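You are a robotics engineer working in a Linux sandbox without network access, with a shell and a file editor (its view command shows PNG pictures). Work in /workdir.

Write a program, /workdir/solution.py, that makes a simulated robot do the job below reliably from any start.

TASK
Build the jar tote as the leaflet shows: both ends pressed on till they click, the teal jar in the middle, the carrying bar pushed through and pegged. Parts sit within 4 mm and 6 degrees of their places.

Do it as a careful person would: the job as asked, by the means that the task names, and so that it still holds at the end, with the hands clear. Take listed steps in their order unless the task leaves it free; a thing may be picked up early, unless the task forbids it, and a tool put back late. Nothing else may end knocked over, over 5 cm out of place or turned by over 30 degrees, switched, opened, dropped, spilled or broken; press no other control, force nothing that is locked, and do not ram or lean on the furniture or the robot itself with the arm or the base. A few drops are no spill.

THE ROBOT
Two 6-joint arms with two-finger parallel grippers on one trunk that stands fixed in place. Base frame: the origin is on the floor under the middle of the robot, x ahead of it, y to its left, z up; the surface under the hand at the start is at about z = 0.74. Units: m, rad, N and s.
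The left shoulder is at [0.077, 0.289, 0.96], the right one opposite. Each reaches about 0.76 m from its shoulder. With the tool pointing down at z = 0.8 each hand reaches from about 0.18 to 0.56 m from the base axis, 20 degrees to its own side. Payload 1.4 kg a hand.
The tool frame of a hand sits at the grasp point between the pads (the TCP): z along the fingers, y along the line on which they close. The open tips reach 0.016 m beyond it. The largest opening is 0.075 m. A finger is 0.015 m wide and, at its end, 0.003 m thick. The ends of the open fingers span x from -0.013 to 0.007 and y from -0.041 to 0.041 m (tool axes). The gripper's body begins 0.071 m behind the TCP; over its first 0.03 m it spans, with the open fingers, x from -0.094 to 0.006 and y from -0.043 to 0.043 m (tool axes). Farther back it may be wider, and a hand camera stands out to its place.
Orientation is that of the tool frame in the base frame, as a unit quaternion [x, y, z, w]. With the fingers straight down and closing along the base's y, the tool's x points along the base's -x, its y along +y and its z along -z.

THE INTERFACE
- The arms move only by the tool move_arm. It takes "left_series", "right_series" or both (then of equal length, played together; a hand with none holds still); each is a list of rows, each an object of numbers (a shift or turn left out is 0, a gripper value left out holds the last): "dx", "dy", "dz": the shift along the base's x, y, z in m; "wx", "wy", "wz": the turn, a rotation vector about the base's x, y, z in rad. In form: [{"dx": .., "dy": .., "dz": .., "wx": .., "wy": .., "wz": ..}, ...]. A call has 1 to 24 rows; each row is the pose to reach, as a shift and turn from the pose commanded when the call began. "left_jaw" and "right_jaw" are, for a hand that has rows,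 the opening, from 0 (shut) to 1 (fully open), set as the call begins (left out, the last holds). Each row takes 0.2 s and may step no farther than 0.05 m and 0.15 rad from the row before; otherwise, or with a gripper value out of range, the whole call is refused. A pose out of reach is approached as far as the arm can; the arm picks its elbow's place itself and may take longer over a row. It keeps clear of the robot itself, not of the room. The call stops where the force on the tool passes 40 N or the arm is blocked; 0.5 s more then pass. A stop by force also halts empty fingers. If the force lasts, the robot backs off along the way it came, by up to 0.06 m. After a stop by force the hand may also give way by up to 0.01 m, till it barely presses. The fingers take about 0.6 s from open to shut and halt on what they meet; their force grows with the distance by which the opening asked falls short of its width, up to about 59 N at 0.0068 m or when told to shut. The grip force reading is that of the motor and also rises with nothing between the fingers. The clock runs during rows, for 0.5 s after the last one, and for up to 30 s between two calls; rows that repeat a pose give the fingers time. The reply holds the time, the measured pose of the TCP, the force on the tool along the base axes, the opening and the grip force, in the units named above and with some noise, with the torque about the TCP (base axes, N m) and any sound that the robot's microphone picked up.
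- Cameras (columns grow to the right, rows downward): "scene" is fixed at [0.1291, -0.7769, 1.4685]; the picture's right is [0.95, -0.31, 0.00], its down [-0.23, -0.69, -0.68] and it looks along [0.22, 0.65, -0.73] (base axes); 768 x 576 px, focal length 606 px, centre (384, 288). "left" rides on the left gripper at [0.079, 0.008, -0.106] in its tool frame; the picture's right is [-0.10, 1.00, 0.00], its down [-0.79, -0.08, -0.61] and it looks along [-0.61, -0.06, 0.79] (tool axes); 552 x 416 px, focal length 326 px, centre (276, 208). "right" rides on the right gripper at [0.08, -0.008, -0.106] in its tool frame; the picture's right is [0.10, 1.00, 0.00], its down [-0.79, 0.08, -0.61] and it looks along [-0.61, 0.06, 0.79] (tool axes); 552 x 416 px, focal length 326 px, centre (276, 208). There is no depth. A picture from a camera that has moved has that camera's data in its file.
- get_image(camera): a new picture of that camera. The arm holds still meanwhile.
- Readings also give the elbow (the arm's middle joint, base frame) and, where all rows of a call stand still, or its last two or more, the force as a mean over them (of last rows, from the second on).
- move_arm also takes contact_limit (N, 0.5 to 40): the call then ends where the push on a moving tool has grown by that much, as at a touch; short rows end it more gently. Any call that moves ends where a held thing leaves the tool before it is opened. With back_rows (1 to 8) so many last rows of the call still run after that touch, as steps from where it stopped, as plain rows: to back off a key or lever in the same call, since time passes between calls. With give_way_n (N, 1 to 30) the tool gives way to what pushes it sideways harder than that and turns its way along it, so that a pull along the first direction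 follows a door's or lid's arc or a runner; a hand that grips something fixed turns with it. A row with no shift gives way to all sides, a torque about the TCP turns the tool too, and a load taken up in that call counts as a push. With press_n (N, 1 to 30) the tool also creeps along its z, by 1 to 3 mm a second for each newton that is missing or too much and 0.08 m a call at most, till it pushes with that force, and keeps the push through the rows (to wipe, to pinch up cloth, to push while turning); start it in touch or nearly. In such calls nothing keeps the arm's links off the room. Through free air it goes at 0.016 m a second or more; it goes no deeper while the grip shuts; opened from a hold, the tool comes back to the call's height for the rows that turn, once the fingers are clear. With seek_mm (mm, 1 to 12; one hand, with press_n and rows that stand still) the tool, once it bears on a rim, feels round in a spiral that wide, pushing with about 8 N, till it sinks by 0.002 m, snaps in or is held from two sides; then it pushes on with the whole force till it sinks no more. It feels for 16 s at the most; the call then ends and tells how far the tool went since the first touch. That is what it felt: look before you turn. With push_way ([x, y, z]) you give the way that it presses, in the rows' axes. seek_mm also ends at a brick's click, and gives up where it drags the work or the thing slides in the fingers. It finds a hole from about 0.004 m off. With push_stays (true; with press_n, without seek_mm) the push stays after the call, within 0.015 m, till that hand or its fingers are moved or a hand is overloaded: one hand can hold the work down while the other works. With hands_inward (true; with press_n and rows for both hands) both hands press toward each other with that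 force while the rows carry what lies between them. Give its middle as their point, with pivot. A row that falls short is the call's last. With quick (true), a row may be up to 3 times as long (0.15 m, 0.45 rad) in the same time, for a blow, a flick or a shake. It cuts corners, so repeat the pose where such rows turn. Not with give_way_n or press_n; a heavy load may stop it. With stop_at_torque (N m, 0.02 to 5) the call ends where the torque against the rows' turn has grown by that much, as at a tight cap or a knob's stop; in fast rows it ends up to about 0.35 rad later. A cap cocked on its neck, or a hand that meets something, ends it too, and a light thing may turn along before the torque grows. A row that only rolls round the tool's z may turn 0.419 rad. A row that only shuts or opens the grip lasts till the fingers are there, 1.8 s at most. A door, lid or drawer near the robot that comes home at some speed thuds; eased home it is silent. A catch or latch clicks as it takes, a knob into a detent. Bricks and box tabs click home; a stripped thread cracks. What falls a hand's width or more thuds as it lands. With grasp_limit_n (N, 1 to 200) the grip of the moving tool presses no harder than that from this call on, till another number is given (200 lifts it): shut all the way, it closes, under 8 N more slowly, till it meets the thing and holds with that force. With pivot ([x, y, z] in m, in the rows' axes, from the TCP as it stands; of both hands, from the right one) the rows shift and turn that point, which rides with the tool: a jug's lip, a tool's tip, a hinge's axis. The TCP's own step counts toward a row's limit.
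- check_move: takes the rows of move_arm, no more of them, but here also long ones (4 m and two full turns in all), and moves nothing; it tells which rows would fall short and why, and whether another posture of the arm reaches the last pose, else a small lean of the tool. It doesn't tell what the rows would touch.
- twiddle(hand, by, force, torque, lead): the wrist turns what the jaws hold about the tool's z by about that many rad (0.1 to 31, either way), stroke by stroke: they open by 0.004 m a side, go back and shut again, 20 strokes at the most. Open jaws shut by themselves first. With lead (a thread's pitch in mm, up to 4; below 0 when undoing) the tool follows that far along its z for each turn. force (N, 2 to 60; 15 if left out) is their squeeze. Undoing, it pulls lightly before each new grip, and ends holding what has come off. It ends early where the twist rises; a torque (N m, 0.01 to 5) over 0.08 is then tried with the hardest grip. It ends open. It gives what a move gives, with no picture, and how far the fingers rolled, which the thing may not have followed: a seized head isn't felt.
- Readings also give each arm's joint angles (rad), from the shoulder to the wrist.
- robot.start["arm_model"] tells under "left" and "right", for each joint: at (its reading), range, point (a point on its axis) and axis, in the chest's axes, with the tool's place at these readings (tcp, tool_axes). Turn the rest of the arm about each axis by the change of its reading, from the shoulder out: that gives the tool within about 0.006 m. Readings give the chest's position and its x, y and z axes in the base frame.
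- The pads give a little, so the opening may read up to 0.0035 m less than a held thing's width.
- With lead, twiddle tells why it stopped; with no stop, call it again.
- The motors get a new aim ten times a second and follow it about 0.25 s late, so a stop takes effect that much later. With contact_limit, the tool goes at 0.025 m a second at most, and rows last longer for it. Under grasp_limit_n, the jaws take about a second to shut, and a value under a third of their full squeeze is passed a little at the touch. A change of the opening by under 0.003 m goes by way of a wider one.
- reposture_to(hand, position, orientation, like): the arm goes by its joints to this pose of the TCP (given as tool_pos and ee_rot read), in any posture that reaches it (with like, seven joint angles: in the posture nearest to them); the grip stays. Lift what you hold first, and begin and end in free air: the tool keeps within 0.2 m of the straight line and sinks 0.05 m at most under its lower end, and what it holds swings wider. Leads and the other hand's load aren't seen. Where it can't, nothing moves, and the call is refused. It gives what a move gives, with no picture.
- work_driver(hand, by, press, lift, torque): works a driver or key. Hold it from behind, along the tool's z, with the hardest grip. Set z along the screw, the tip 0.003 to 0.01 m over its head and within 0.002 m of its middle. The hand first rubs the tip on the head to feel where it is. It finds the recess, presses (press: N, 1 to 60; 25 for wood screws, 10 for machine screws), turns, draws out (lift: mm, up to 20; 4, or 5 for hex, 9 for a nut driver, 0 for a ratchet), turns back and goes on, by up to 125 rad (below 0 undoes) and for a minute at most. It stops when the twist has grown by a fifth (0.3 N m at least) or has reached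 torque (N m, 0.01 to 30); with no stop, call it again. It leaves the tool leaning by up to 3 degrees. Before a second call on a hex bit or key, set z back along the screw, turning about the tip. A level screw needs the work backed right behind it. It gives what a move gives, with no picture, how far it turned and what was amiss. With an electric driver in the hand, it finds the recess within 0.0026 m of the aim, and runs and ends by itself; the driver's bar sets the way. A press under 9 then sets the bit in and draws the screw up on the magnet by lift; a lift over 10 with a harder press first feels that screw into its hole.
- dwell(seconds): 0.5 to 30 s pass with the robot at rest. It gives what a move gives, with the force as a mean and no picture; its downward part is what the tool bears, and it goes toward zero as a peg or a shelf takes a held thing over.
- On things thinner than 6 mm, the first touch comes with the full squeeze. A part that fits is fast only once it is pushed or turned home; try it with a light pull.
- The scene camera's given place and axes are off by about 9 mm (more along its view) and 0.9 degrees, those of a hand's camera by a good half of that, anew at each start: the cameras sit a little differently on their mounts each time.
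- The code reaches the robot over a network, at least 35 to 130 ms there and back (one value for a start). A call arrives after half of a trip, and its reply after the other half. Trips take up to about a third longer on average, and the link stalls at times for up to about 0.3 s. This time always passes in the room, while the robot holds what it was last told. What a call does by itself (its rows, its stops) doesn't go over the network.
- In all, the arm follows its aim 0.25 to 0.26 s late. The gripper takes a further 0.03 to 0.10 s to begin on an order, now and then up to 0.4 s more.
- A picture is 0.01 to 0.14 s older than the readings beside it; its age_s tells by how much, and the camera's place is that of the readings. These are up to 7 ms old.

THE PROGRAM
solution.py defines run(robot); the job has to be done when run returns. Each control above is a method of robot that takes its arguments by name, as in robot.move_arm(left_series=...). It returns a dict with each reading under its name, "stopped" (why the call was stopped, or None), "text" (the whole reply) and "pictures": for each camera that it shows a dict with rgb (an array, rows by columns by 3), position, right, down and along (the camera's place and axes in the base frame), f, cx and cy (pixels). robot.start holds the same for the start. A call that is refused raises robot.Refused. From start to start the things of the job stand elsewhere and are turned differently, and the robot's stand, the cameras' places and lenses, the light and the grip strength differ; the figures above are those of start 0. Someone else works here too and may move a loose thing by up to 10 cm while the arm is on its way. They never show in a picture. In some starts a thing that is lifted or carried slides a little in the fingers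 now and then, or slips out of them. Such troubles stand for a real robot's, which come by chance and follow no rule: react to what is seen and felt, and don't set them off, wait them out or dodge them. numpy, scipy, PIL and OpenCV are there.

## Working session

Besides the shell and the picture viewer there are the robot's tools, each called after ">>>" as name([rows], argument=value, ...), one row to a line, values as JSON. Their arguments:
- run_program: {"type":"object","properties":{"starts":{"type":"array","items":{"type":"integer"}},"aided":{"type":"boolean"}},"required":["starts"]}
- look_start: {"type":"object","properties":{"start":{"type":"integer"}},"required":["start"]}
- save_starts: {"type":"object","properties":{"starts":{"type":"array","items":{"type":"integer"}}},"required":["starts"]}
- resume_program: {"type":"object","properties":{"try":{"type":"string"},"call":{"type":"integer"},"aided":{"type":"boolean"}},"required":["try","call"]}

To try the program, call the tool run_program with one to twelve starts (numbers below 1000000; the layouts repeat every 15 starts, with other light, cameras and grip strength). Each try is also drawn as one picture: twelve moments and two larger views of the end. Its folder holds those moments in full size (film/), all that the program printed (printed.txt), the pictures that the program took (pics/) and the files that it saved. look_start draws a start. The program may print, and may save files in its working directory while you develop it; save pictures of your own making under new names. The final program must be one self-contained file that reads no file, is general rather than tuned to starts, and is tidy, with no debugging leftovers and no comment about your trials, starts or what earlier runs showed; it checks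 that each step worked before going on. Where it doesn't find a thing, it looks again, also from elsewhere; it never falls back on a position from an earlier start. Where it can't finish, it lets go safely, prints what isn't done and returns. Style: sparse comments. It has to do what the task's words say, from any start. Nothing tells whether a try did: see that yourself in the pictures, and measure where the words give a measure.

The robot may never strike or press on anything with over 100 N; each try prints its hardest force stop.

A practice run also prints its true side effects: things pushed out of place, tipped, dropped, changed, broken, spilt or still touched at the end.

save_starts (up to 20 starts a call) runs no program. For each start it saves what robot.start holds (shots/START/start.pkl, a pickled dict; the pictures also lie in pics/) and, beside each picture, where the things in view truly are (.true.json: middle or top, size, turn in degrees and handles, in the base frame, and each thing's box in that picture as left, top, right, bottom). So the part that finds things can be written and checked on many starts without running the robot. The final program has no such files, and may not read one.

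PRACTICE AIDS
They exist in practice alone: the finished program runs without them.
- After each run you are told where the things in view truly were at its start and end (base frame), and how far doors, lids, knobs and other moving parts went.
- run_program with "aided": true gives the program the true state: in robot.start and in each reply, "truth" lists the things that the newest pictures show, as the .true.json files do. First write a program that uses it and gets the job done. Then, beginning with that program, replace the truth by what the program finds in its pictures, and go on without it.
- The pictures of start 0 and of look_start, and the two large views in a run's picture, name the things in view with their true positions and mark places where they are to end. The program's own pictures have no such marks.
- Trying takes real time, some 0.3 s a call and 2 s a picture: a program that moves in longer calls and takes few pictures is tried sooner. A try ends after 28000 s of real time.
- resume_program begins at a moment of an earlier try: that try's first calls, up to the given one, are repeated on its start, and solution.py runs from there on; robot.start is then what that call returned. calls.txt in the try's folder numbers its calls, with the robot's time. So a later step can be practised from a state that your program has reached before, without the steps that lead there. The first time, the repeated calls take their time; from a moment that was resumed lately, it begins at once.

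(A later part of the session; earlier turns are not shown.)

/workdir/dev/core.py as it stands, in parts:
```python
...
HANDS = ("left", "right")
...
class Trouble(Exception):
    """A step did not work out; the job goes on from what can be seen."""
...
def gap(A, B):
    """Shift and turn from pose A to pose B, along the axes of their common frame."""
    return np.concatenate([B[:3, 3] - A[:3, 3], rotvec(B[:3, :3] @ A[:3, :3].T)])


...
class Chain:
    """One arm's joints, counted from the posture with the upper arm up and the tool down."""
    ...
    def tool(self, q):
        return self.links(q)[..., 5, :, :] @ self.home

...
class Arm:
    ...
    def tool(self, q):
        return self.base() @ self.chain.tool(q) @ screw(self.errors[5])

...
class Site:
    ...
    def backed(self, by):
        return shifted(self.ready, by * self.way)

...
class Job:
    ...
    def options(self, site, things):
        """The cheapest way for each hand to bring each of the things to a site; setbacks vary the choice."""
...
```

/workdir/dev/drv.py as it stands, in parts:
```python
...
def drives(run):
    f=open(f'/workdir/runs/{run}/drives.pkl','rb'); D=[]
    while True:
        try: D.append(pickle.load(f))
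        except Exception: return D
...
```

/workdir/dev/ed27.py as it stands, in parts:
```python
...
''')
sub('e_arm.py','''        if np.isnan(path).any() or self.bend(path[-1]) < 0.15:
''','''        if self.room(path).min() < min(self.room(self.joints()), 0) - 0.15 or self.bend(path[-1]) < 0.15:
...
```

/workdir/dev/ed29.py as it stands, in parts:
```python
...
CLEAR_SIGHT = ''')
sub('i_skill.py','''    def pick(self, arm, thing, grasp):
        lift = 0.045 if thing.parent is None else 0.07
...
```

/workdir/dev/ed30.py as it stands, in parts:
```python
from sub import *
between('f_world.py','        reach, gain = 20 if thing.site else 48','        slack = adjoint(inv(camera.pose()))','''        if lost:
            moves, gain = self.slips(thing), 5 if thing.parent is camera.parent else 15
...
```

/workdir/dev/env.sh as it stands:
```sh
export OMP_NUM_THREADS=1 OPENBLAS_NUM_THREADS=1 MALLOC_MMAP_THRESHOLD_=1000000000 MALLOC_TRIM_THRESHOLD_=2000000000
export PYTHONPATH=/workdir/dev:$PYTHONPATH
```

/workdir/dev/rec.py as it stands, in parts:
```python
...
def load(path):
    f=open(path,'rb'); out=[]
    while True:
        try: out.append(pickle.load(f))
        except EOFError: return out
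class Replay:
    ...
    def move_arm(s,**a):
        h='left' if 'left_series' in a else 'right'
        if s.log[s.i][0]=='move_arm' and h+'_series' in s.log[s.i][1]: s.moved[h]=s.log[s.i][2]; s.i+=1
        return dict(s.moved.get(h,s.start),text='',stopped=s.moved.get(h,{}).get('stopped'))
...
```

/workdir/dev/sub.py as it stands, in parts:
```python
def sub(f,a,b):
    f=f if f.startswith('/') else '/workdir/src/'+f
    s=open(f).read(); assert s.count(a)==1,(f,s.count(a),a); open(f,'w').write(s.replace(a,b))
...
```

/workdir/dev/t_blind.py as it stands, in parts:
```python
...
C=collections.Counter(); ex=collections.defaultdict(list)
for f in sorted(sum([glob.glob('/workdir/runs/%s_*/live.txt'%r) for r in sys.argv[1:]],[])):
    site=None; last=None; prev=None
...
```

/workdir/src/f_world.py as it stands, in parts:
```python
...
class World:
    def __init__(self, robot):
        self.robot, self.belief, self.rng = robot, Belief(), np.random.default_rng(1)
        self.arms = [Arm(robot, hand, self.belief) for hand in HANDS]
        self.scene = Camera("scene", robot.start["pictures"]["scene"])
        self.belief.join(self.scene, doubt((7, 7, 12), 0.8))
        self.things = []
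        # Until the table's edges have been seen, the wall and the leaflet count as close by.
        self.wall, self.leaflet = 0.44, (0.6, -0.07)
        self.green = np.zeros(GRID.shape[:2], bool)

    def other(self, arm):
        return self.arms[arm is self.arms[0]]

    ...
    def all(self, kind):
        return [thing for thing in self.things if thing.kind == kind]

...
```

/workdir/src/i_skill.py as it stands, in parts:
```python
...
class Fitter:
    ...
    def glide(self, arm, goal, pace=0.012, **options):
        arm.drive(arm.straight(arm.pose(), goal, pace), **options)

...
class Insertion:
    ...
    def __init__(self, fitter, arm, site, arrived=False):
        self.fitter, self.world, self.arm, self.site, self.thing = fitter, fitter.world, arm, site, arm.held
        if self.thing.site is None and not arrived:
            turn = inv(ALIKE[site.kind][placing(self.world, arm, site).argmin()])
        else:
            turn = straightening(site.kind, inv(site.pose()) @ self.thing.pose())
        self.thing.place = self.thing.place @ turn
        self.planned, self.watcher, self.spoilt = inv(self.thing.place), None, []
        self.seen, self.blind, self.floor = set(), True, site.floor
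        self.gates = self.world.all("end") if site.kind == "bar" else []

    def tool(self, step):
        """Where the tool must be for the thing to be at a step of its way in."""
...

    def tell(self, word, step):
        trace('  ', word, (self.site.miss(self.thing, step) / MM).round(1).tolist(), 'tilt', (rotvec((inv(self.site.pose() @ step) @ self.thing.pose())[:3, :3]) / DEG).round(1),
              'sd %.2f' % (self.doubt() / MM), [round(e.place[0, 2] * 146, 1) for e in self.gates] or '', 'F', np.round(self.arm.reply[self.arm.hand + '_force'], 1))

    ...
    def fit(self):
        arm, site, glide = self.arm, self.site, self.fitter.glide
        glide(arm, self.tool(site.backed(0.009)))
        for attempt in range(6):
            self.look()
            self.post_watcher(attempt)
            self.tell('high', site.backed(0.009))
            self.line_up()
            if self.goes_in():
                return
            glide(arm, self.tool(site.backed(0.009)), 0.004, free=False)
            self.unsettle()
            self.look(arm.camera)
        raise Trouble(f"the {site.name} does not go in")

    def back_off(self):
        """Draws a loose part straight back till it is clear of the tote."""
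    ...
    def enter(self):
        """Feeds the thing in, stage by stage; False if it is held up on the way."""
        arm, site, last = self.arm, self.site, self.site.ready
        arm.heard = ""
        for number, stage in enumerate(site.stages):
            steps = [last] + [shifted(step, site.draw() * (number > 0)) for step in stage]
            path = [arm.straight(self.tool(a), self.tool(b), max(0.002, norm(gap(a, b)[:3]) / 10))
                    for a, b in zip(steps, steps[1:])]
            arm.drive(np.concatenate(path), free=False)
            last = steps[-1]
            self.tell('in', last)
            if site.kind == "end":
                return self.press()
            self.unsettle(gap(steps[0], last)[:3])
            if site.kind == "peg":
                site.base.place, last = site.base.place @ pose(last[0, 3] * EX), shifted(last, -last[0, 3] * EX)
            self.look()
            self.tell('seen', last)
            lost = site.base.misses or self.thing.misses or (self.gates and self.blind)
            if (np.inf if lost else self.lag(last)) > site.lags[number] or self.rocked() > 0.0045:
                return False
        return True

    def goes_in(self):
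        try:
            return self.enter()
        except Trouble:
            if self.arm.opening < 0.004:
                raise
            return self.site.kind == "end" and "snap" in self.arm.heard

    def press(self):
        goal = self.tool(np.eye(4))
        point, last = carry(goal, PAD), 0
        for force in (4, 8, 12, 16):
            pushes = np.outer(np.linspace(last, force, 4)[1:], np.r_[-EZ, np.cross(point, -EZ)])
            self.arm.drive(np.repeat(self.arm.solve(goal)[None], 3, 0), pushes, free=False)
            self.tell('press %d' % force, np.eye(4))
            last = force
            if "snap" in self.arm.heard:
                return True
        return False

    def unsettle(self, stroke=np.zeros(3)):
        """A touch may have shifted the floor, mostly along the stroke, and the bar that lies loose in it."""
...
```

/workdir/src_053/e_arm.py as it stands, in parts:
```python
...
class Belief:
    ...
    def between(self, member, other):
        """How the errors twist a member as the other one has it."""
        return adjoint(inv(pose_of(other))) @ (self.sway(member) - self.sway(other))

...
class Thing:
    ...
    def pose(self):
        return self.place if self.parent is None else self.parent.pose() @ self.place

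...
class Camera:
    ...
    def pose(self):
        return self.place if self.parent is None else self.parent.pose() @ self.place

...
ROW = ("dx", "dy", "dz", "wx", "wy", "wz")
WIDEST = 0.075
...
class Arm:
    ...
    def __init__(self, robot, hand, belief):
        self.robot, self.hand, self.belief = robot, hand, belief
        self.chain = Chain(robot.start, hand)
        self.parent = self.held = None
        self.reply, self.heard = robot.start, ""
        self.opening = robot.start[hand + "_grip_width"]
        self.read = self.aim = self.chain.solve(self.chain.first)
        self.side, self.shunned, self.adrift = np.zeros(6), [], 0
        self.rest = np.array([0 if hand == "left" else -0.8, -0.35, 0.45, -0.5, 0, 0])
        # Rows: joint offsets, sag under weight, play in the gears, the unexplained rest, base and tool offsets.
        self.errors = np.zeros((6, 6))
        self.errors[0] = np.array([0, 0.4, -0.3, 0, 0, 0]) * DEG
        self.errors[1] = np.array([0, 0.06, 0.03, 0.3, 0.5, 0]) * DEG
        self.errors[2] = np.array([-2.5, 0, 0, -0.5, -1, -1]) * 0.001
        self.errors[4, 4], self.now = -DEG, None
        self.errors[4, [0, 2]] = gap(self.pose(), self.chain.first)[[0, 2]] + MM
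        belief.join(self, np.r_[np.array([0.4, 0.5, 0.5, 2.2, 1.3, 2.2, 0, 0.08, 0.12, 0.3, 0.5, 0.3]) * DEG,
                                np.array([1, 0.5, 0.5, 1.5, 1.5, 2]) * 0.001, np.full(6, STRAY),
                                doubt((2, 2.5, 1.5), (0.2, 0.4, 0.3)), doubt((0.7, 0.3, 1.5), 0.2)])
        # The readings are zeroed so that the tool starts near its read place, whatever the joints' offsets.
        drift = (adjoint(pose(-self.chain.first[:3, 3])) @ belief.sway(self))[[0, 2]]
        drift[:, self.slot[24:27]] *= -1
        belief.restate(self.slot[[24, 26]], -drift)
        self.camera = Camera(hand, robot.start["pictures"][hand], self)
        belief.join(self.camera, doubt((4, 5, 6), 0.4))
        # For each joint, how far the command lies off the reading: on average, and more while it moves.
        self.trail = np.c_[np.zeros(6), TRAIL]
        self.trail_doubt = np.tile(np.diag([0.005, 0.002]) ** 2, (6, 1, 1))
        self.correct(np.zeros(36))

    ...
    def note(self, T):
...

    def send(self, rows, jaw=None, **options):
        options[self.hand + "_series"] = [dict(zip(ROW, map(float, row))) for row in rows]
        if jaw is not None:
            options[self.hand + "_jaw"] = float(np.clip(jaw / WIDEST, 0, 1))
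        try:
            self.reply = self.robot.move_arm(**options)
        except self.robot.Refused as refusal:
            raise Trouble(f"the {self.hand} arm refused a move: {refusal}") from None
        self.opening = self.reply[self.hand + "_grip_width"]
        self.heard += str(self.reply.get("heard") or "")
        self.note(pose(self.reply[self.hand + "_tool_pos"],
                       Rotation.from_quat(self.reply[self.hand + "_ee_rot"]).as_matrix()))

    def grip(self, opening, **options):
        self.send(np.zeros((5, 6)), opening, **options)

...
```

```bash
cd /workdir/dev; . ./env.sh; cat > t_aim.py <<'E'
import pickle,sys,numpy as np
np.set_printoptions(precision=0,suppress=True,linewidth=200)
run,hand,a,b=sys.argv[1],sys.argv[2],int(sys.argv[3]),int(sys.argv[4])
f=open(f'/workdir/runs/{run}/drives.pkl','rb')
while 1:
    try: d=pickle.load(f)
    except EOFError: break
    if d['h']==hand and a<=d['n']<=b and d['free']:
        print(d['n'],d['held'],(d['aim']-d['read'])*1000,'trail',d['trail'][:,0]*1000,'miss',(d['path'][-1]-d['q'])*1000)
E
python t_aim.py 057_start407 left 25 135; echo;  python t_aim.py 057_start407 left 240 330
```

```text
26 None [ -1.   8. -12. -10.   1.   0.] trail [-2.  0.  0. -3.  1. -2.] miss [ 5. -1. -2.  1. -4. -2.]
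28 None [ -3.  11.  -5. -10.  -5.  -4.] trail [-1. -0. -0. -2.  0. -3.] miss [ 1. -4.  5.  1.  2.  2.]
30 None [ 0. 14.  7. -5.  5.  0.] trail [-0. -2.  1. -2.  1. -2.] miss [ 0. -0. -4.  5. -3. -2.]
32 None [-3. 17.  3. -6.  6.  1.] trail [-0. -2.  0. -1. -0. -2.] miss [ 1.  3. -6.  3. -1. -1.]
37 end [ -5.   6. -10. -28.  -3.   4.] trail [ 0. -1. -1.  0. -0. -2.] miss [ -1. -10.   2. -19.  -8.   3.]
39 end [ -5. -27.  20. -35. -11.   8.] trail [-0. -5. -1. -7. -3. -1.] miss [ -1.  -6.  12. -18.  -2.   6.]
45 end [ -0. -23.   0. -11. -12.   5.] trail [ -0.  -7.   3. -13.  -4.   0.] miss [  0.   1. -13.  11.  -2.   1.]
51 None [  4.   3. -24.  19.  -7.  -2.] trail [ -0.  -6.  -1. -10.  -5.   1.] miss [  1.   3. -14.  19.   1.   0.]
57 None [  5. -17.  -6.   6.   7.   3.] trail [-0. -6. -5. -3. -5.  1.] miss [ 1.  5.  9. -2. 10. -2.]
59 None [ 1. -9.  1. -3.  4. -2.] trail [ 0. -4. -2. -3. -1.  0.] miss [-0. 11. -7. 10.  1. -0.]
61 None [ 3. 21. -8.  2. -1. -5.] trail [ 0. -1. -4.  0. -1.  0.] miss [ -1.   6. -13.  11.   4.  -2.]
65 end [ -5.  12.   9. -13.  -6.  -8.] trail [-0.  1. -8.  3.  1. -0.] miss [-1. -3.  8. -7. -2. -4.]
68 None [  0.  14.  14. -13.  -6. -10.] trail [-1. -0. -5.  0. -0. -2.] miss [ -3.  -2.  27. -22.  -3.  -4.]
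70 None [-14.  42.   9. -44. -10.  -5.] trail [-2. -1.  5. -7. -0. -3.] miss [ -8.  33.  -2. -26.  -4.  -5.]
73 None [-20.  -0.   9.  -8.  11.  -4.] trail [ -5.  12.   4. -17.  -2.  -6.] miss [-10.  -4.  12.   1.  11.   4.]
75 None [ -0.  10.  14. -30. -12.   2.] trail [ -9.  11.   9. -17.   2.  -4.] miss [  4. -11.  12.  -4. -11.   2.]
77 None [-16.   4.  27. -14. -11. -12.] trail [ -7.   7.  13. -18.  -2.  -3.] miss [-3.  6.  7. -3. -4. -7.]
79 None [ -1.  -0.  30. -22.   1. -10.] trail [ -9.   8.  16. -19.  -4.  -5.] miss [ 3. -1.  7.  3.  0. -2.]
81 None [-10.   0.  20. -28. -14.  -3.] trail [ -8.   8.  19. -18.  -3.  -5.] miss [  3. -15.   8.  -2.  -7.  -3.]
83 None [ -2.   5.  18. -24.   2. -15.] trail [ -7.   2.  22. -18.  -6.  -6.] miss [ 0. -7.  3.  3.  4. -6.]
85 None [-19.  -5.  35. -26.  -1.   3.] trail [ -7.   0.  23. -17.  -4.  -8.] miss [-7. -0.  5.  1.  7.  7.]
101 None [-14.  13.  11. -14. -10.  -5.] trail [ -9.   0.  24. -17.  -2.  -5.] miss [-0.  6. -6. -5. -4. -4.]
103 None [ -1.  29. -10. -17.  -8. -22.] trail [ -9.   3.  22. -19.  -3.  -7.] miss [  4.  11. -24.   9.   1. -11.]
106 None [ -5.  32.   3. -20. -12. -15.] trail [ -8.   7.  12. -15.  -3. -11.] miss [ -3.  11. -14.   4.   1.  -7.]
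109 None [-10.  21.   8. -42.  20.   1.] trail [ -9.  13.   6. -14.  -3. -14.] miss [ -5.  -3.  10. -22.  14.  19.]
111 None [-21.  23.  23. -57.  23.  19.] trail [-11.  12.   9. -23.   3.  -6.] miss [ -5.   0.   9. -27.  10.  22.]
113 None [-20.  28.  18. -49.  21.  13.] trail [-13.  12.  12. -31.   7.   1.] miss [-2.  5.  1. -9.  5.  8.]
114 None [-21.  26.  18. -46.  23.  14.] trail [-13.  13.  12. -34.   8.   3.] miss [-2.  2.  1. -4.  6.  7.]
120 end [-10.   7.  34. -57. -14.  10.] trail [-14.  14.  12. -35.  10.   5.] miss [  9. -21.  15. -14. -32.   2.]
122 end [  1. -10.  32. -54. -36.   4.] trail [-10.   6.  18. -40.  -3.   5.] miss [  6.  -2.   7.  -7. -24.  -2.]
124 end [ -3.  13.  30. -57. -30.  -0.] trail [ -8.   5.  21. -40. -11.   5.] miss [ -0.  -6.   3. -10.  -9.  -1.]
125 end [ -8.  -8.   7. -38. -31.  -2.] trail [ -8.   3.  21. -40. -13.   5.] miss [-0.  2. -7. -5. -8. -2.]
126 end [ -9.  11.  30. -59. -34.   1.] trail [ -8.   4.  20. -40. -15.   4.] miss [ -0.  -6.   4. -12.  -9.   2.]
127 end [ -8. -16.  19. -48. -34.   6.] trail [ -8.   2.  20. -40. -17.   5.] miss [  2.  -4.   6. -16.  -7.  -4.]
128 end [ -0.  12.  34. -62. -32.  -1.] trail [ -8.   1.  22. -40. -19.   4.] miss [  3.  -3.   5. -16.  -3.  -1.]
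129 end [ -0. -20.  20. -50. -33.  -2.] trail [ -8.   1.  23. -40. -19.   4.] miss [  2.  -7.   4. -17.  -4.  -2.]
130 end [ -1.  -4.  35. -64. -33.  -2.] trail [ -7.  -1.  24. -40. -20.   4.] miss [  1.   1.   4. -18.  -3.  -1.]
131 end [ -2. -19.  19. -56. -33.   1.] trail [ -7.  -1.  25. -40. -21.   3.] miss [ -1.  -5.   1. -10.  -2.   2.]
132 end [-10.  13.  30. -57. -30.   2.] trail [ -7.  -2.  25. -40. -21.   4.] miss [  2.   1.  -2. -10.   1.  -7.]
133 end [ -0. -18.  19. -46. -15.  -6.] trail [ -6.  -2.  25. -40. -21.   2.] miss [  1.  -2.   1. -13.  -4.  -4.]
134 end [ -2.  10.  36. -60. -32.  -5.] trail [ -6.  -2.  25. -40. -22.   1.] miss [  0.  -2.   4. -13.  -0.  -2.]

246 end [   0.   15.   62.   22.  264. -133.] trail [-10.   6.  18. -40.  -3.   5.] miss [   6.   16.   35.   68.  261. -133.]
254 end [  -1.   30.   80.   64.  283. -127.] trail [ -7.  13.  36. -20.  17. -15.] miss [   0.   11.   36.   74.  259. -107.]
261 end [  -5.   36.   84.   85.  296. -128.] trail [ -7.  17.  40.  -6.  31. -30.] miss [ -0.  13.  36.  80. 256. -93.]
269 end [-10.  34.  86. 113. 234. -99.] trail [ -7.  21.  40.   7.  40. -40.] miss [ -0.   7.  39.  95. 186. -54.]
271 end [ -6.  14.  45.  64.  39. -28.] trail [ -7.  23.  40.  18.  40. -40.] miss [  0. -15.  -3.  36.  -8.  18.]
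321 None [-12.  11.  32.  18.  30. -30.] trail [ -7.  19.  39.  27.  38. -35.] miss [ 13. -33. -41. -35. -38.  49.]
323 None [-19.  23.  24.  25.  42. -39.] trail [ -7.  19.  39.  27.  38. -35.] miss [-12. -10. -15.  16.  24.   3.]
326 None [ -2.  13.  47.  17.  45. -30.] trail [ -7.  19.  39.  27.  38. -35.] miss [ -2. -15. -42. -34. -41.  45.]
```

```bash
cd /workdir; grep -H "TROUBLE the .* arm was stopped" runs/0[3-5]*/live.txt | sed 's/: the held thing left.*/ HELD/; s/runs\///; s/\/live.txt//' | cut -c1-130 | grep -v 057_start407 | awk '{print}' | tail -70
```

```text
031_start107:[371 t826 c143] TROUBLE the right arm was stopped: stopped in row 10 (right hand) HELD
033_start211:[660 t1814 c615] TROUBLE the right arm was stopped: stopped in row 12 (right hand) HELD
033_start212:[239 t490 c66] TROUBLE the right arm was stopped: stopped in row 10 (right hand) HELD
033_start212:[277 t569 c76] TROUBLE the right arm was stopped: stopped in row 10 (right hand) HELD
033_start212:[318 t656 c86] TROUBLE the right arm was stopped: stopped in row 9 (right hand) HELD
033_start214:[66 t128 c21] TROUBLE the left arm was stopped: stopped in row 3 (left hand) HELD
034_start214:[58 t107 c13] TROUBLE the left arm was stopped: stopped in row 10 (left hand) HELD
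035_start225:[261 t503 c57] TROUBLE the right arm was stopped: stopped in row 11 (right hand) HELD
035_start227:[244 t478 c46] TROUBLE the right arm was stopped: stopped in row 11 (right hand) HELD
035_start229:[216 t406 c46] TROUBLE the right arm was stopped: stopped in row 9 (right hand) HELD
035_start232:[301 t579 c60] TROUBLE the right arm was stopped: stopped in row 13 (right hand) HELD
036_start241:[154 t289 c33] TROUBLE the left arm was stopped: stopped in row 9 (left hand) HELD
036_start241:[232 t449 c50] TROUBLE the right arm was stopped: stopped in row 11 (right hand) HELD
036_start245:[264 t504 c49] TROUBLE the right arm was stopped: stopped in row 10 (right hand) HELD
038_start250:[75 t144 c20] TROUBLE the left arm was stopped: stopped in row 11 (left hand) HELD
040_start250:[186 t430 c29] TROUBLE the left arm was stopped: out of reach
043_start259:[457 t904 c108] TROUBLE the right arm was stopped: out of reach
043_start259:[458 t905 c109] TROUBLE the right arm was stopped: out of reach
043_start259:[461 t908 c109] TROUBLE the right arm was stopped: out of reach
043_start259:[464 t911 c110] TROUBLE the right arm was stopped: out of reach
043_start261:[45 t95 c18] TROUBLE the left arm was stopped: stopped in row 11 (left hand) HELD
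043_start263:[212 t408 c53] TROUBLE the right arm was stopped: stopped in row 11 (right hand) HELD
043_start263:[254 t498 c64] TROUBLE the right arm was stopped: stopped in row 12 (right hand) HELD
043_start263:[363 t722 c96] TROUBLE the right arm was stopped: stopped in row 9 (left hand) HELD
043_start263:[365 t730 c97] TROUBLE the right arm was stopped: stopped in row 8 (right hand): the arm was blocked; the commanded p
043_start263:[382 t778 c104] TROUBLE the right arm was stopped: stopped in row 17 (right hand) HELD
043_start263:[393 t803 c107] TROUBLE the left arm was stopped: out of reach
043_start263:[539 t1183 c181] TROUBLE the right arm was stopped: stopped in row 20 (right hand): the arm was blocked; the commande
043_start263:[540 t1187 c181] TROUBLE the right arm was stopped: stopped in row 19 (right hand): the arm was blocked; the commande
043_start263:[541 t1192 c181] TROUBLE the right arm was stopped: stopped in row 20 (right hand): the arm was blocked; the commande
043_start263:[542 t1204 c189] TROUBLE the right arm was stopped: stopped in row 18 (right hand): the arm was blocked; the commande
043_start263:[543 t1212 c192] TROUBLE the right arm was stopped: stopped in row 20 (right hand): the arm was blocked; the commande
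043_start263:[552 t1235 c198] TROUBLE the right arm was stopped: stopped in row 3 (right hand) HELD
043_start265:[185 t364 c45] TROUBLE the right arm was stopped: stopped in row 9 (right hand) HELD
043_start269:[290 t574 c74] TROUBLE the right arm was stopped: stopped in row 10 (right hand) HELD
044_start272:[316 t654 c88] TROUBLE the right arm was stopped: stopped in row 10 (right hand) HELD
050_start284:[1102 t2445 c362] TROUBLE the left arm was stopped: out of reach
050_start292:[193 t354 c29] TROUBLE the right arm was stopped: stopped in row 8 (right hand) HELD
050_start292:[383 t744 c80] TROUBLE the right arm was stopped: stopped in row 1 (right hand) HELD
050_start293:[726 t1605 c126] TROUBLE the left arm was stopped: out of reach
050_start293:[1145 t2687 c315] TROUBLE the right arm was stopped: stopped in row 5 (right hand): the force on the tool passed its 
051_start293:[270 t534 c58] TROUBLE the right arm was stopped: stopped in row 11 (right hand) HELD
051_start301:[63 t142 c19] TROUBLE the left arm was stopped: out of reach
051_start301:[64 t143 c19] TROUBLE the left arm was stopped: out of reach
051_start301:[65 t145 c21] TROUBLE the left arm was stopped: out of reach
051_start301:[66 t147 c22] TROUBLE the left arm was stopped: out of reach
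051_start301:[67 t149 c23] TROUBLE the left arm was stopped: out of reach
051_start301:[68 t152 c25] TROUBLE the left arm was stopped: out of reach
051_start301:[69 t154 c26] TROUBLE the left arm was stopped: out of reach
051_start301:[70 t156 c28] TROUBLE the left arm was stopped: out of reach
051_start301:[71 t158 c29] TROUBLE the left arm was stopped: out of reach
057_start408:[38 t82 c20] TROUBLE the right arm was stopped: stopped in row 11 (right hand) HELD
057_start415:[293 t548 c60] TROUBLE the right arm was stopped: stopped in row 1 (right hand) HELD
```

```bash
cd /workdir/dev; . ./env.sh; cat > t_reset.py <<'E'
import pickle,glob,re,numpy as np
from core import *
np.set_printoptions(precision=1,suppress=True,linewidth=200)
start=pickle.load(open(sorted(glob.glob('/workdir/shots/*/start.pkl'))[0],'rb'))
CH={h:Chain(start,h) for h in HANDS}
W=np.r_[np.ones(3)/3e-3,np.ones(3)/1e-2]
res={}
for lv in sorted(glob.glob('/workdir/runs/0[3-5]*/live.txt')):
    ev=[(int(m[1]),m[2],m[3],m[4]) for m in re.finditer(r'\[(\d+) t\S+ c\S+\] TROUBLE the (\w+) arm was stopped: stopped in row \d+ \((\w+) hand\): (.{14})',open(lv).read())]
    if not ev: continue
    D=[]
    try: f=open(lv.replace('live.txt','drives.pkl'),'rb')
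    except OSError: continue
    while 1:
        try: D.append(pickle.load(f))
        except EOFError: break
    n,mov,named,why=ev[0]
    h='left' if mov=='right' else 'right'
    b=[d for d in D if d['h']==h and d['n']<n]; a=[d for d in D if d['h']==h and d['n']>n]
    if not b or not a: continue
    c=CH[h]; d0=gap(c.tool(b[-1]['read']),c.tool(b[-1]['aim'])); m=gap(c.tool(a[0]['q']),c.tool(a[0]['path'][-1]))
    k=(d0*W)@(m*W)/((d0*W)@(d0*W))
    print(lv[14:26],n,mov,named,why,'d0',d0*1000,'miss',m*1000,'k %.2f'%k)
    res.setdefault(mov==named,[]).append(((d0*W)@(m*W),(d0*W)@(d0*W)))
    # control: the same for drives with no stop between them
    hs=[d for d in b if d['free']]
    for x,y in zip(hs,hs[1:]):
        if y['n']-x['n']>10:
            d0=gap(c.tool(x['read']),c.tool(x['aim'])); m=gap(c.tool(y['q']),c.tool(y['path'][-1]))
            res.setdefault('control',[]).append(((d0*W)@(m*W),(d0*W)@(d0*W)))
for k,v in res.items(): v=np.array(v); print(k,len(v),v[:,0].sum()/v[:,1].sum())
E
python t_reset.py; grep -n "commanded pose" -r ../runs/050_start293/live.txt | cut -c1-330 | head -3
```

```text
031_start107 371 right right the held thing d0 [ -0.6   0.2   4.1  -7.  -10.5  12.9] miss [-2.3 -1.1  0.5  1.8 15.2 -1.9] k -0.31
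033_start211 660 right right the held thing d0 [ -0.7   0.1   3.8  -6.8 -11.6  10.3] miss [-1.4  0.7 -0.4 -1.8  6.4 -2.6] k -0.21
033_start212 239 right right the held thing d0 [-0.8  1.7 -0.9  0.  -9.3  9.2] miss [ 1.4 -1.2  1.5 -9.2 -0.4 -0.4] k -0.23
033_start214 66 left left the held thing d0 [ -2.1  -2.1   5.3 -18.6  -7.3   2.1] miss [ -2.   -0.6   3.9  -2.6 -13.3   3.5] k 0.54
034_start214 58 left left the held thing d0 [-0.8  0.2 -0.8 -1.5 -7.7 -5.1] miss [-0.7 -1.1 -0.1 -2.7  7.4  5.6] k -0.75
035_start225 261 right right the held thing d0 [-3.7  1.5 -0.9  1.9  7.  12.3] miss [-0.7  0.4  1.4  1.9 -5.8  5.7] k 0.14
035_start227 244 right right the held thing d0 [ 0.1 -0.2 -1.1 -0.  -8.2  5.2] miss [ 1.7  0.8 -1.3  0.9  3.8 -7.3] k -0.49
035_start229 216 right right the held thing d0 [-0.2  2.5 -1.   2.1 -5.1 13.7] miss [ 0.9  0.3 -0.  -7.8 -3.6  3. ] k 0.17
035_start232 301 right right the held thing d0 [-1.3  1.4  3.  10.  -6.5 -2.8] miss [-2.7 -0.1 -0.3 -0.8 -7.9 -4.8] k 0.30
036_start241 154 left left the held thing d0 [ -1.3  -0.4  -0.9  -4.9  -5.8 -14.8] miss [-2.  -0.4 -3.1  3.1  1.4  0.5] k 0.10
036_start245 264 right right the held thing d0 [ 0.3  1.9  0.1  2.5 -3.  11.5] miss [-0.6  2.7 -2.   1.   0.9  2. ] k 0.40
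038_start250 75 left left the held thing d0 [ 0.1 -0.2  2.4  6.5 -7.1 -6.5] miss [-0.6 -0.4  2.3  2.9  2.2 -4.2] k 0.46
043_start261 45 left left the held thing d0 [ -1.6  -1.9   0.6 -10.7  -4.4 -11.6] miss [-0.7 -1.6  0.7  0.4 -5.7 -4. ] k 0.35
043_start263 212 right right the held thing d0 [-0.8  1.2  0.2  1.9 -7.5 16.2] miss [ 0.7  1.6  0.4 -1.1 10.4 10. ] k 0.28
043_start265 185 right right the held thing d0 [-0.7  1.2  0.2  0.6 -3.8 14.6] miss [ 0.4  1.   2.2 -7.9  1.5  1. ] k 0.08
043_start269 290 right right the held thing d0 [ 0.1  0.5 -0.2 -0.8 -5.6  9.2] miss [-0.3  1.2 -2.2  4.  12.3 -0. ] k -0.50
044_start272 316 right right the held thing d0 [-1.   0.7 -1.5 -0.5 -5.6 10.4] miss [ 0.7  0.  -0.7 -3.  -0.9 -3.6] k -0.15
050_start292 193 right right the held thing d0 [ 0.7 -0.1  0.8 -4.8 -1.2  7.6] miss [  0.1  -2.2   2.8 -16.1   0.5   3. ] k 1.34
051_start293 270 right right the held thing d0 [-1.2  0.9 -0.7 -0.4 -9.5 12.8] miss [ 2.3 -0.1 -0.3 -8.6  3.5  9.3] k 0.21
057_start407 67 right left the held thing d0 [ -0.9  -2.9  -7.2   2.6   9.9 -14.6] miss [-0.1 -2.  -6.   1.   5.1 -7.9] k 0.71
057_start408 38 right right the held thing d0 [-0.4  0.2 -0.8  1.  -9.   5.3] miss [  0.8   0.3  -0.7   1.4 -12.2   3.5] k 1.11
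057_start415 293 right right the held thing d0 [  0.2   0.5  -0.9  -3.  -12.8  -0.2] miss [  1.2  -0.1  -2.2   5.3  -2.6 -12.8] k 0.23
True 21 0.1545682575569488
control 88 -0.03014877126104099
False 1 0.7093596010891804
778:[1145 t2687 c315]    >> stopped in row 5 (right hand): the force on the tool passed its limit at 42 N (the readings are from after the stop); the commanded pose is now the measured one {'stops so far': '1, the hardest at 42 N', 'stopped in row 5 (right hand)': 'the force on the tool passed its limit at 42 N (the readings are
779:[1145 t2687 c315] TROUBLE the right arm was stopped: stopped in row 5 (right hand): the force on the tool passed its limit at 42 N (the readings are from after the stop); the commanded pose is now the measured one
```

```bash
cd /workdir/dev; . ./env.sh; python t_aim.py 057_start407 right 40 100; echo; python t_aim.py 057_start407 right 258 290; echo; python t_aim.py 043_start263 right 340 400; echo;  python t_aim.py 043_start263 left 350 400; grep -h "(left hand)\|(right hand)" ../runs/0[3-5]*/printed.txt | grep -c "left arm.*(right hand)\|right arm.*(left hand)";  grep -H "left arm.*(right hand)\|right arm.*(left hand)" ../runs/0[3-5]*/printed.txt | cut -c1-140
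```

```text
43 None [-5.  7.  6. -5. 12.  7.] trail [-3.  0. -0. -3.  3.  5.] miss [ 3. -1. -3.  5. -1. -3.]
55 None [-3.  1. -8.  4.  6. -9.] trail [-1. -0. -1. -1.  2.  4.] miss [ 3. -3.  4. -2. -1. -9.]
87 None [  3.   8. -14.   9.  11.  -0.] trail [-0. -2. -0. -2.  1.  1.] miss [-2.  3. -4.  4.  3.  4.]
89 None [  3.   4.  -7. -14.  -7.   8.] trail [-2.  1. -4.  2.  4.  4.] miss [-0. -5.  6. -7. -5.  0.]
91 None [-5. -3.  8.  3. -4.  4.] trail [-2. -2. -0. -2.  1.  4.] miss [ 2.  6. -1. -1.  2. -5.]
94 None [ -4.  -2.  -9.   0.   3. -11.] trail [-1.  1. -1. -3.  2.  2.] miss [ 3.  4. -1. -3. -5. -8.]
96 None [-0. -6. -9. -9.  7. 12.] trail [-0.  2. -1. -3. -0. -1.] miss [-4. -3.  1.  1.  0. 10.]
98 None [  4.   5.  -8.  -8. -11.  -7.] trail [-2.  1. -0. -2. -0.  2.] miss [ 2. -4.  1.  3. -5. -4.]
100 None [-3. -7.  6. -6.  1.  4.] trail [-1. -0.  0. -1. -2.  1.] miss [ 3. -2. -5.  3. -4. -3.]

259 None [  6.  10.  -6. -13.   6.  -6.] trail [ 0. -1. -0.  1. -1.  0.] miss [ 1.  3.  3. -6. -1.  0.]
262 None [ 3. -4.  6.  6.  5.  4.] trail [ 1.  0.  1. -1. -0.  0.] miss [-4.  1. -6. -2. -1. -2.]
264 None [  3.   0.  -3. -14.  -4.  -5.] trail [-0.  1. -1. -1. -1. -1.] miss [-1. -8.  7. -5.  5.  1.]
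266 None [ 7. -7. 11.  6. -9.  8.] trail [-0. -1.  1. -2.  0. -0.] miss [ 3. -1.  0.  2.  1.  1.]
272 None [ -8.  -6. -18.  -4.  -2.  11.] trail [ 1. -2.  1. -2. -1.  1.] miss [ -5.   3. -10.   5.   8.   3.]
274 None [ -6.   9. -14.  -7.  13.  -2.] trail [-3. -0. -7.  3.  4.  5.] miss [ 2.  4.  3. -2.  4. -0.]
276 None [ 2. -8.  6.  7. 14. -2.] trail [-3.  1. -6.  2.  6.  4.] miss [ 1. -3.  3. -1.  3. -0.]
279 None [-6. -7.  0.  0.  1.  7.] trail [-3. -0. -5.  2.  6.  4.] miss [-0. -0. -4.  4.  5. -4.]
281 None [ -7.  -5. -15.  -5.  12.  12.] trail [-2. -1. -6.  3.  7.  3.] miss [-1.  1.  0. -0. -2.  4.]
283 None [-12.   4.  -8.  -9.   1.  -3.] trail [-3. -0. -6.  3.  6.  4.] miss [-5. -3.  7. -5.  2. -1.]
285 None [ 4. -8.  6.  7. -4.  2.] trail [-4. -1. -4.  2.  7.  4.] miss [ 4. -2. -1. -4. -3.  5.]
287 None [ 2.  2. -7. -6. 15. -0.] trail [-3. -2. -4.  1.  5.  5.] miss [-1. -2.  6. -0.  4. -1.]
289 None [-6. -8.  5. 10.  8.  6.] trail [-3. -3. -2.  1.  7.  5.] miss [ 1.  0. -2.  2. -4. -6.]

341 bar [  4. -10.  -9.  13.  17.  -1.] trail [ 0. -1. -9.  8.  3.  1.] miss [-1.  4. -7.  0.  8.  3.]
350 bar [ 7. 14. -2.  4. 22. -7.] trail [ -0.   1. -12.   8.   6.   2.] miss [ 2.  1.  1.  1. 11. -5.]
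351 bar [ -2.  15. -22.  14.  10.   4.] trail [  1.   1. -11.   8.   9.   0.] miss [ 2.  1. -3.  1. -4. -0.]
352 bar [  9. -13.  -7.   8.   0.  -4.] trail [  1.   1. -12.   9.   8.   0.] miss [ 2. -1. -3.  4. -2.  0.]
353 bar [ -4.  16. -26.  18.  -1.   2.] trail [  2.   1. -13.  10.   7.   0.] miss [-1.  2. -5.  3. -2. -3.]
354 bar [  8.  -6. -17.  16.  -1.  -6.] trail [  1.   1. -14.  10.   7.  -0.] miss [  2.   6. -11.  10.  -2.  -2.]
367 bar [  50.  -18.    2.  -74.  -46. -289.] trail [ 0. -1. -9.  8.  3.  1.] miss [  45.  -31.   20.  -86.  -43. -285.]
369 bar [  63.  -42.   11.  -42.  -21. -313.] trail [ 37. -29.   9. -29. -34. -37.] miss [  20.    0.   -6.   -8.   18. -272.]
386 None [17. -4.  3.  4. -6. -8.] trail [ 37. -29.   9. -29. -34. -37.] miss [-26.  18.   2.  27.  33.  24.]
388 None [ 14.  -4.  10. -15.   1. -22.] trail [ 15. -13.  11.  -5.  -5. -16.] miss [-6.  0.  8. -2.  1. -2.]
390 None [  1. -17.  26.  -1.   3.  -2.] trail [ 12. -13.  15.  -7.  -4. -17.] miss [-6.  2.  4.  1.  2. 10.]
395 None [ 10. -17.  11.  -9.   3. -17.] trail [  9. -12.  16.  -6.  -4. -13.] miss [-4.  2.  2.  3.  1. -0.]
397 None [ -1.  -8.  13. -16.  -7.  -4.] trail [  8. -11.  17.  -5.  -3. -13.] miss [-4. -5.  4. -3.  2.  5.]
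399 None [  1. -19.  25.   3.  -9.  -7.] trail [  7. -13.  18.  -6.  -3. -11.] miss [-1.  1. -1.  4. -1.  0.]

371 None [  5.  30. -29.  43. -28. -23.] trail [ 2. -7.  1.  2. -4.  7.] miss [ -1.  24. -21.  33. -14. -27.]
374 None [  1.  20. -12.   1.   4.   8.] trail [  1.   3.  -8.  16. -11.  -3.] miss [ 3.  3.  5. -5.  8. 16.]
379 None [-13.  91.  -7.  25.  52.   7.] trail [ 3.  4. -6. 14. -7.  4.] miss [-12.  72.   6.  22.  52.   0.]
384 None [   9. -114.  288. -289.   44.  -78.] trail [-2. 21. -3. 23. 10.  4.] miss [   7. -129.  297. -317.   42.  -76.]
394 None [  5.  -4.   6.  -0.  33. -22.] trail [  1.   4.  -3.   6.  26. -17.] miss [  1. -14.  15. -18. -25.   6.]
3
../runs/043_start263/printed.txt:363 TROUBLE the right arm was stopped: stopped in row 9 (left hand): the held thing left the tool; the
../runs/057_start407/printed.txt:67 TROUBLE the right arm was stopped: stopped in row 1 (left hand): the held thing left the tool; the
../runs/057_start407/printed.txt:270 TROUBLE the right arm was stopped: stopped in row 2 (left hand): the held thing left the tool; the
```

```bash
cd /workdir/dev; . ./env.sh; cat > ed31.py <<'E'
from sub import *
sub('e_arm.py','''        self.parent = self.held = None
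        self.reply, self.heard''','''        self.parent = self.held = self.mate = None
        self.reply, self.heard''')
between('e_arm.py','''    def send(self, rows, jaw=None, **options):''','''    def grip(self, opening, **options):''','''    def hear(self, reply, moved):
        """Takes in a reply. After a stop the robot counts from the reading, also for a still hand that caused it."""
        self.reply, self.opening = reply, reply[self.hand + "_grip_width"]
        self.heard += str(reply.get("heard") or "")
        if moved or f"({self.hand} hand)" in (reply["stopped"] or ""):
            self.note(pose(reply[self.hand + "_tool_pos"], Rotation.from_quat(reply[self.hand + "_ee_rot"]).as_matrix()))
            self.aim = self.read if reply["stopped"] else self.aim

    def send(self, rows, jaw=None, **options):
        options[self.hand + "_series"] = [dict(zip(ROW, map(float, row))) for row in rows]
        if jaw is not None:
            options[self.hand + "_jaw"] = float(np.clip(jaw / WIDEST, 0, 1))
        try:
            reply = self.robot.move_arm(**options)
        except self.robot.Refused as refusal:
            raise Trouble(f"the {self.hand} arm refused a move: {refusal}") from None
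        self.hear(reply, True)
        self.mate.hear(reply, False)

''')
sub('f_world.py','''        self.scene = Camera("scene"''','''        self.arms[0].mate, self.arms[1].mate = self.arms[::-1]
        self.scene = Camera("scene"''')
sub('i_skill.py','''        self.gates = self.world.all("end") if site.kind == "bar" else []
''','''        self.gates = self.world.all("end") if site.kind == "bar" else []
        arm.heard = ""
''')
sub('i_skill.py','''        arm, site, last = self.arm, self.site, self.site.ready
        arm.heard = ""
''','''        arm, site, last = self.arm, self.site, self.site.ready
''')
sub('i_skill.py','''    def tell(self, word, step):''','''    def clicked(self):
        return self.site.kind == "end" and "snap" in self.arm.heard

    def tell(self, word, step):''')
sub('i_skill.py','''            glide(arm, self.tool(site.backed(0.009)), 0.004, free=False)
            self.unsettle()
''','''            glide(arm, self.tool(site.backed(0.009)), 0.004, free=False)
            if self.clicked():
                # An end that bore on a rim may drop in only as the hand eases off.
                return glide(arm, self.tool(np.eye(4)), 0.004, free=False)
            self.unsettle()
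''')
sub('i_skill.py','''            return self.site.kind == "end" and "snap" in self.arm.heard

    def press''','''            return self.clicked()

    def press''')
sub('i_skill.py','''            if "snap" in self.arm.heard:
                return True''','''            if self.clicked():
                return True''')
E
cat sub.py; python ed31.py; grep -n "def grip" -B22 -A3 ../src/e_arm.py; grep -c "\.other(" ../src/*.py
```

```text
def sub(f,a,b):
    f=f if f.startswith('/') else '/workdir/src/'+f
    s=open(f).read(); assert s.count(a)==1,(f,s.count(a),a); open(f,'w').write(s.replace(a,b))
def between(f,a,b,new):
    f=f if f.startswith('/') else '/workdir/src/'+f
    s=open(f).read(); assert s.count(a)==1,(f,s.count(a),a); i=s.index(a); j=s.index(b,i+1) if b else len(s); open(f,'w').write(s[:i]+new+s[j:])
236-        self.side = np.clip(self.side + change / PLAY, -1, 1)
237-        self.read, self.now = read, None
238-
239-    def hear(self, reply, moved):
240-        """Takes in a reply. After a stop the robot counts from the reading, also for a still hand that caused it."""
241-        self.reply, self.opening = reply, reply[self.hand + "_grip_width"]
242-        self.heard += str(reply.get("heard") or "")
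243-        if moved or f"({self.hand} hand)" in (reply["stopped"] or ""):
244-            self.note(pose(reply[self.hand + "_tool_pos"], Rotation.from_quat(reply[self.hand + "_ee_rot"]).as_matrix()))
245-            self.aim = self.read if reply["stopped"] else self.aim
246-
247-    def send(self, rows, jaw=None, **options):
248-        options[self.hand + "_series"] = [dict(zip(ROW, map(float, row))) for row in rows]
249-        if jaw is not None:
250-            options[self.hand + "_jaw"] = float(np.clip(jaw / WIDEST, 0, 1))
251-        try:
252-            reply = self.robot.move_arm(**options)
253-        except self.robot.Refused as refusal:
254-            raise Trouble(f"the {self.hand} arm refused a move: {refusal}") from None
255-        self.hear(reply, True)
256-        self.mate.hear(reply, False)
257-
258:    def grip(self, opening, **options):
259-        self.send(np.zeros((5, 6)), opening, **options)
260-
261-    def leading(self, goals, ways):
../src/a_math.py:0
../src/b_chain.py:0
../src/c_shapes.py:0
../src/d_view.py:0
../src/e_arm.py:0
../src/f_world.py:4
../src/g_find.py:3
../src/h_grasp.py:2
../src/i_skill.py:8
../src/j_job.py:2
```

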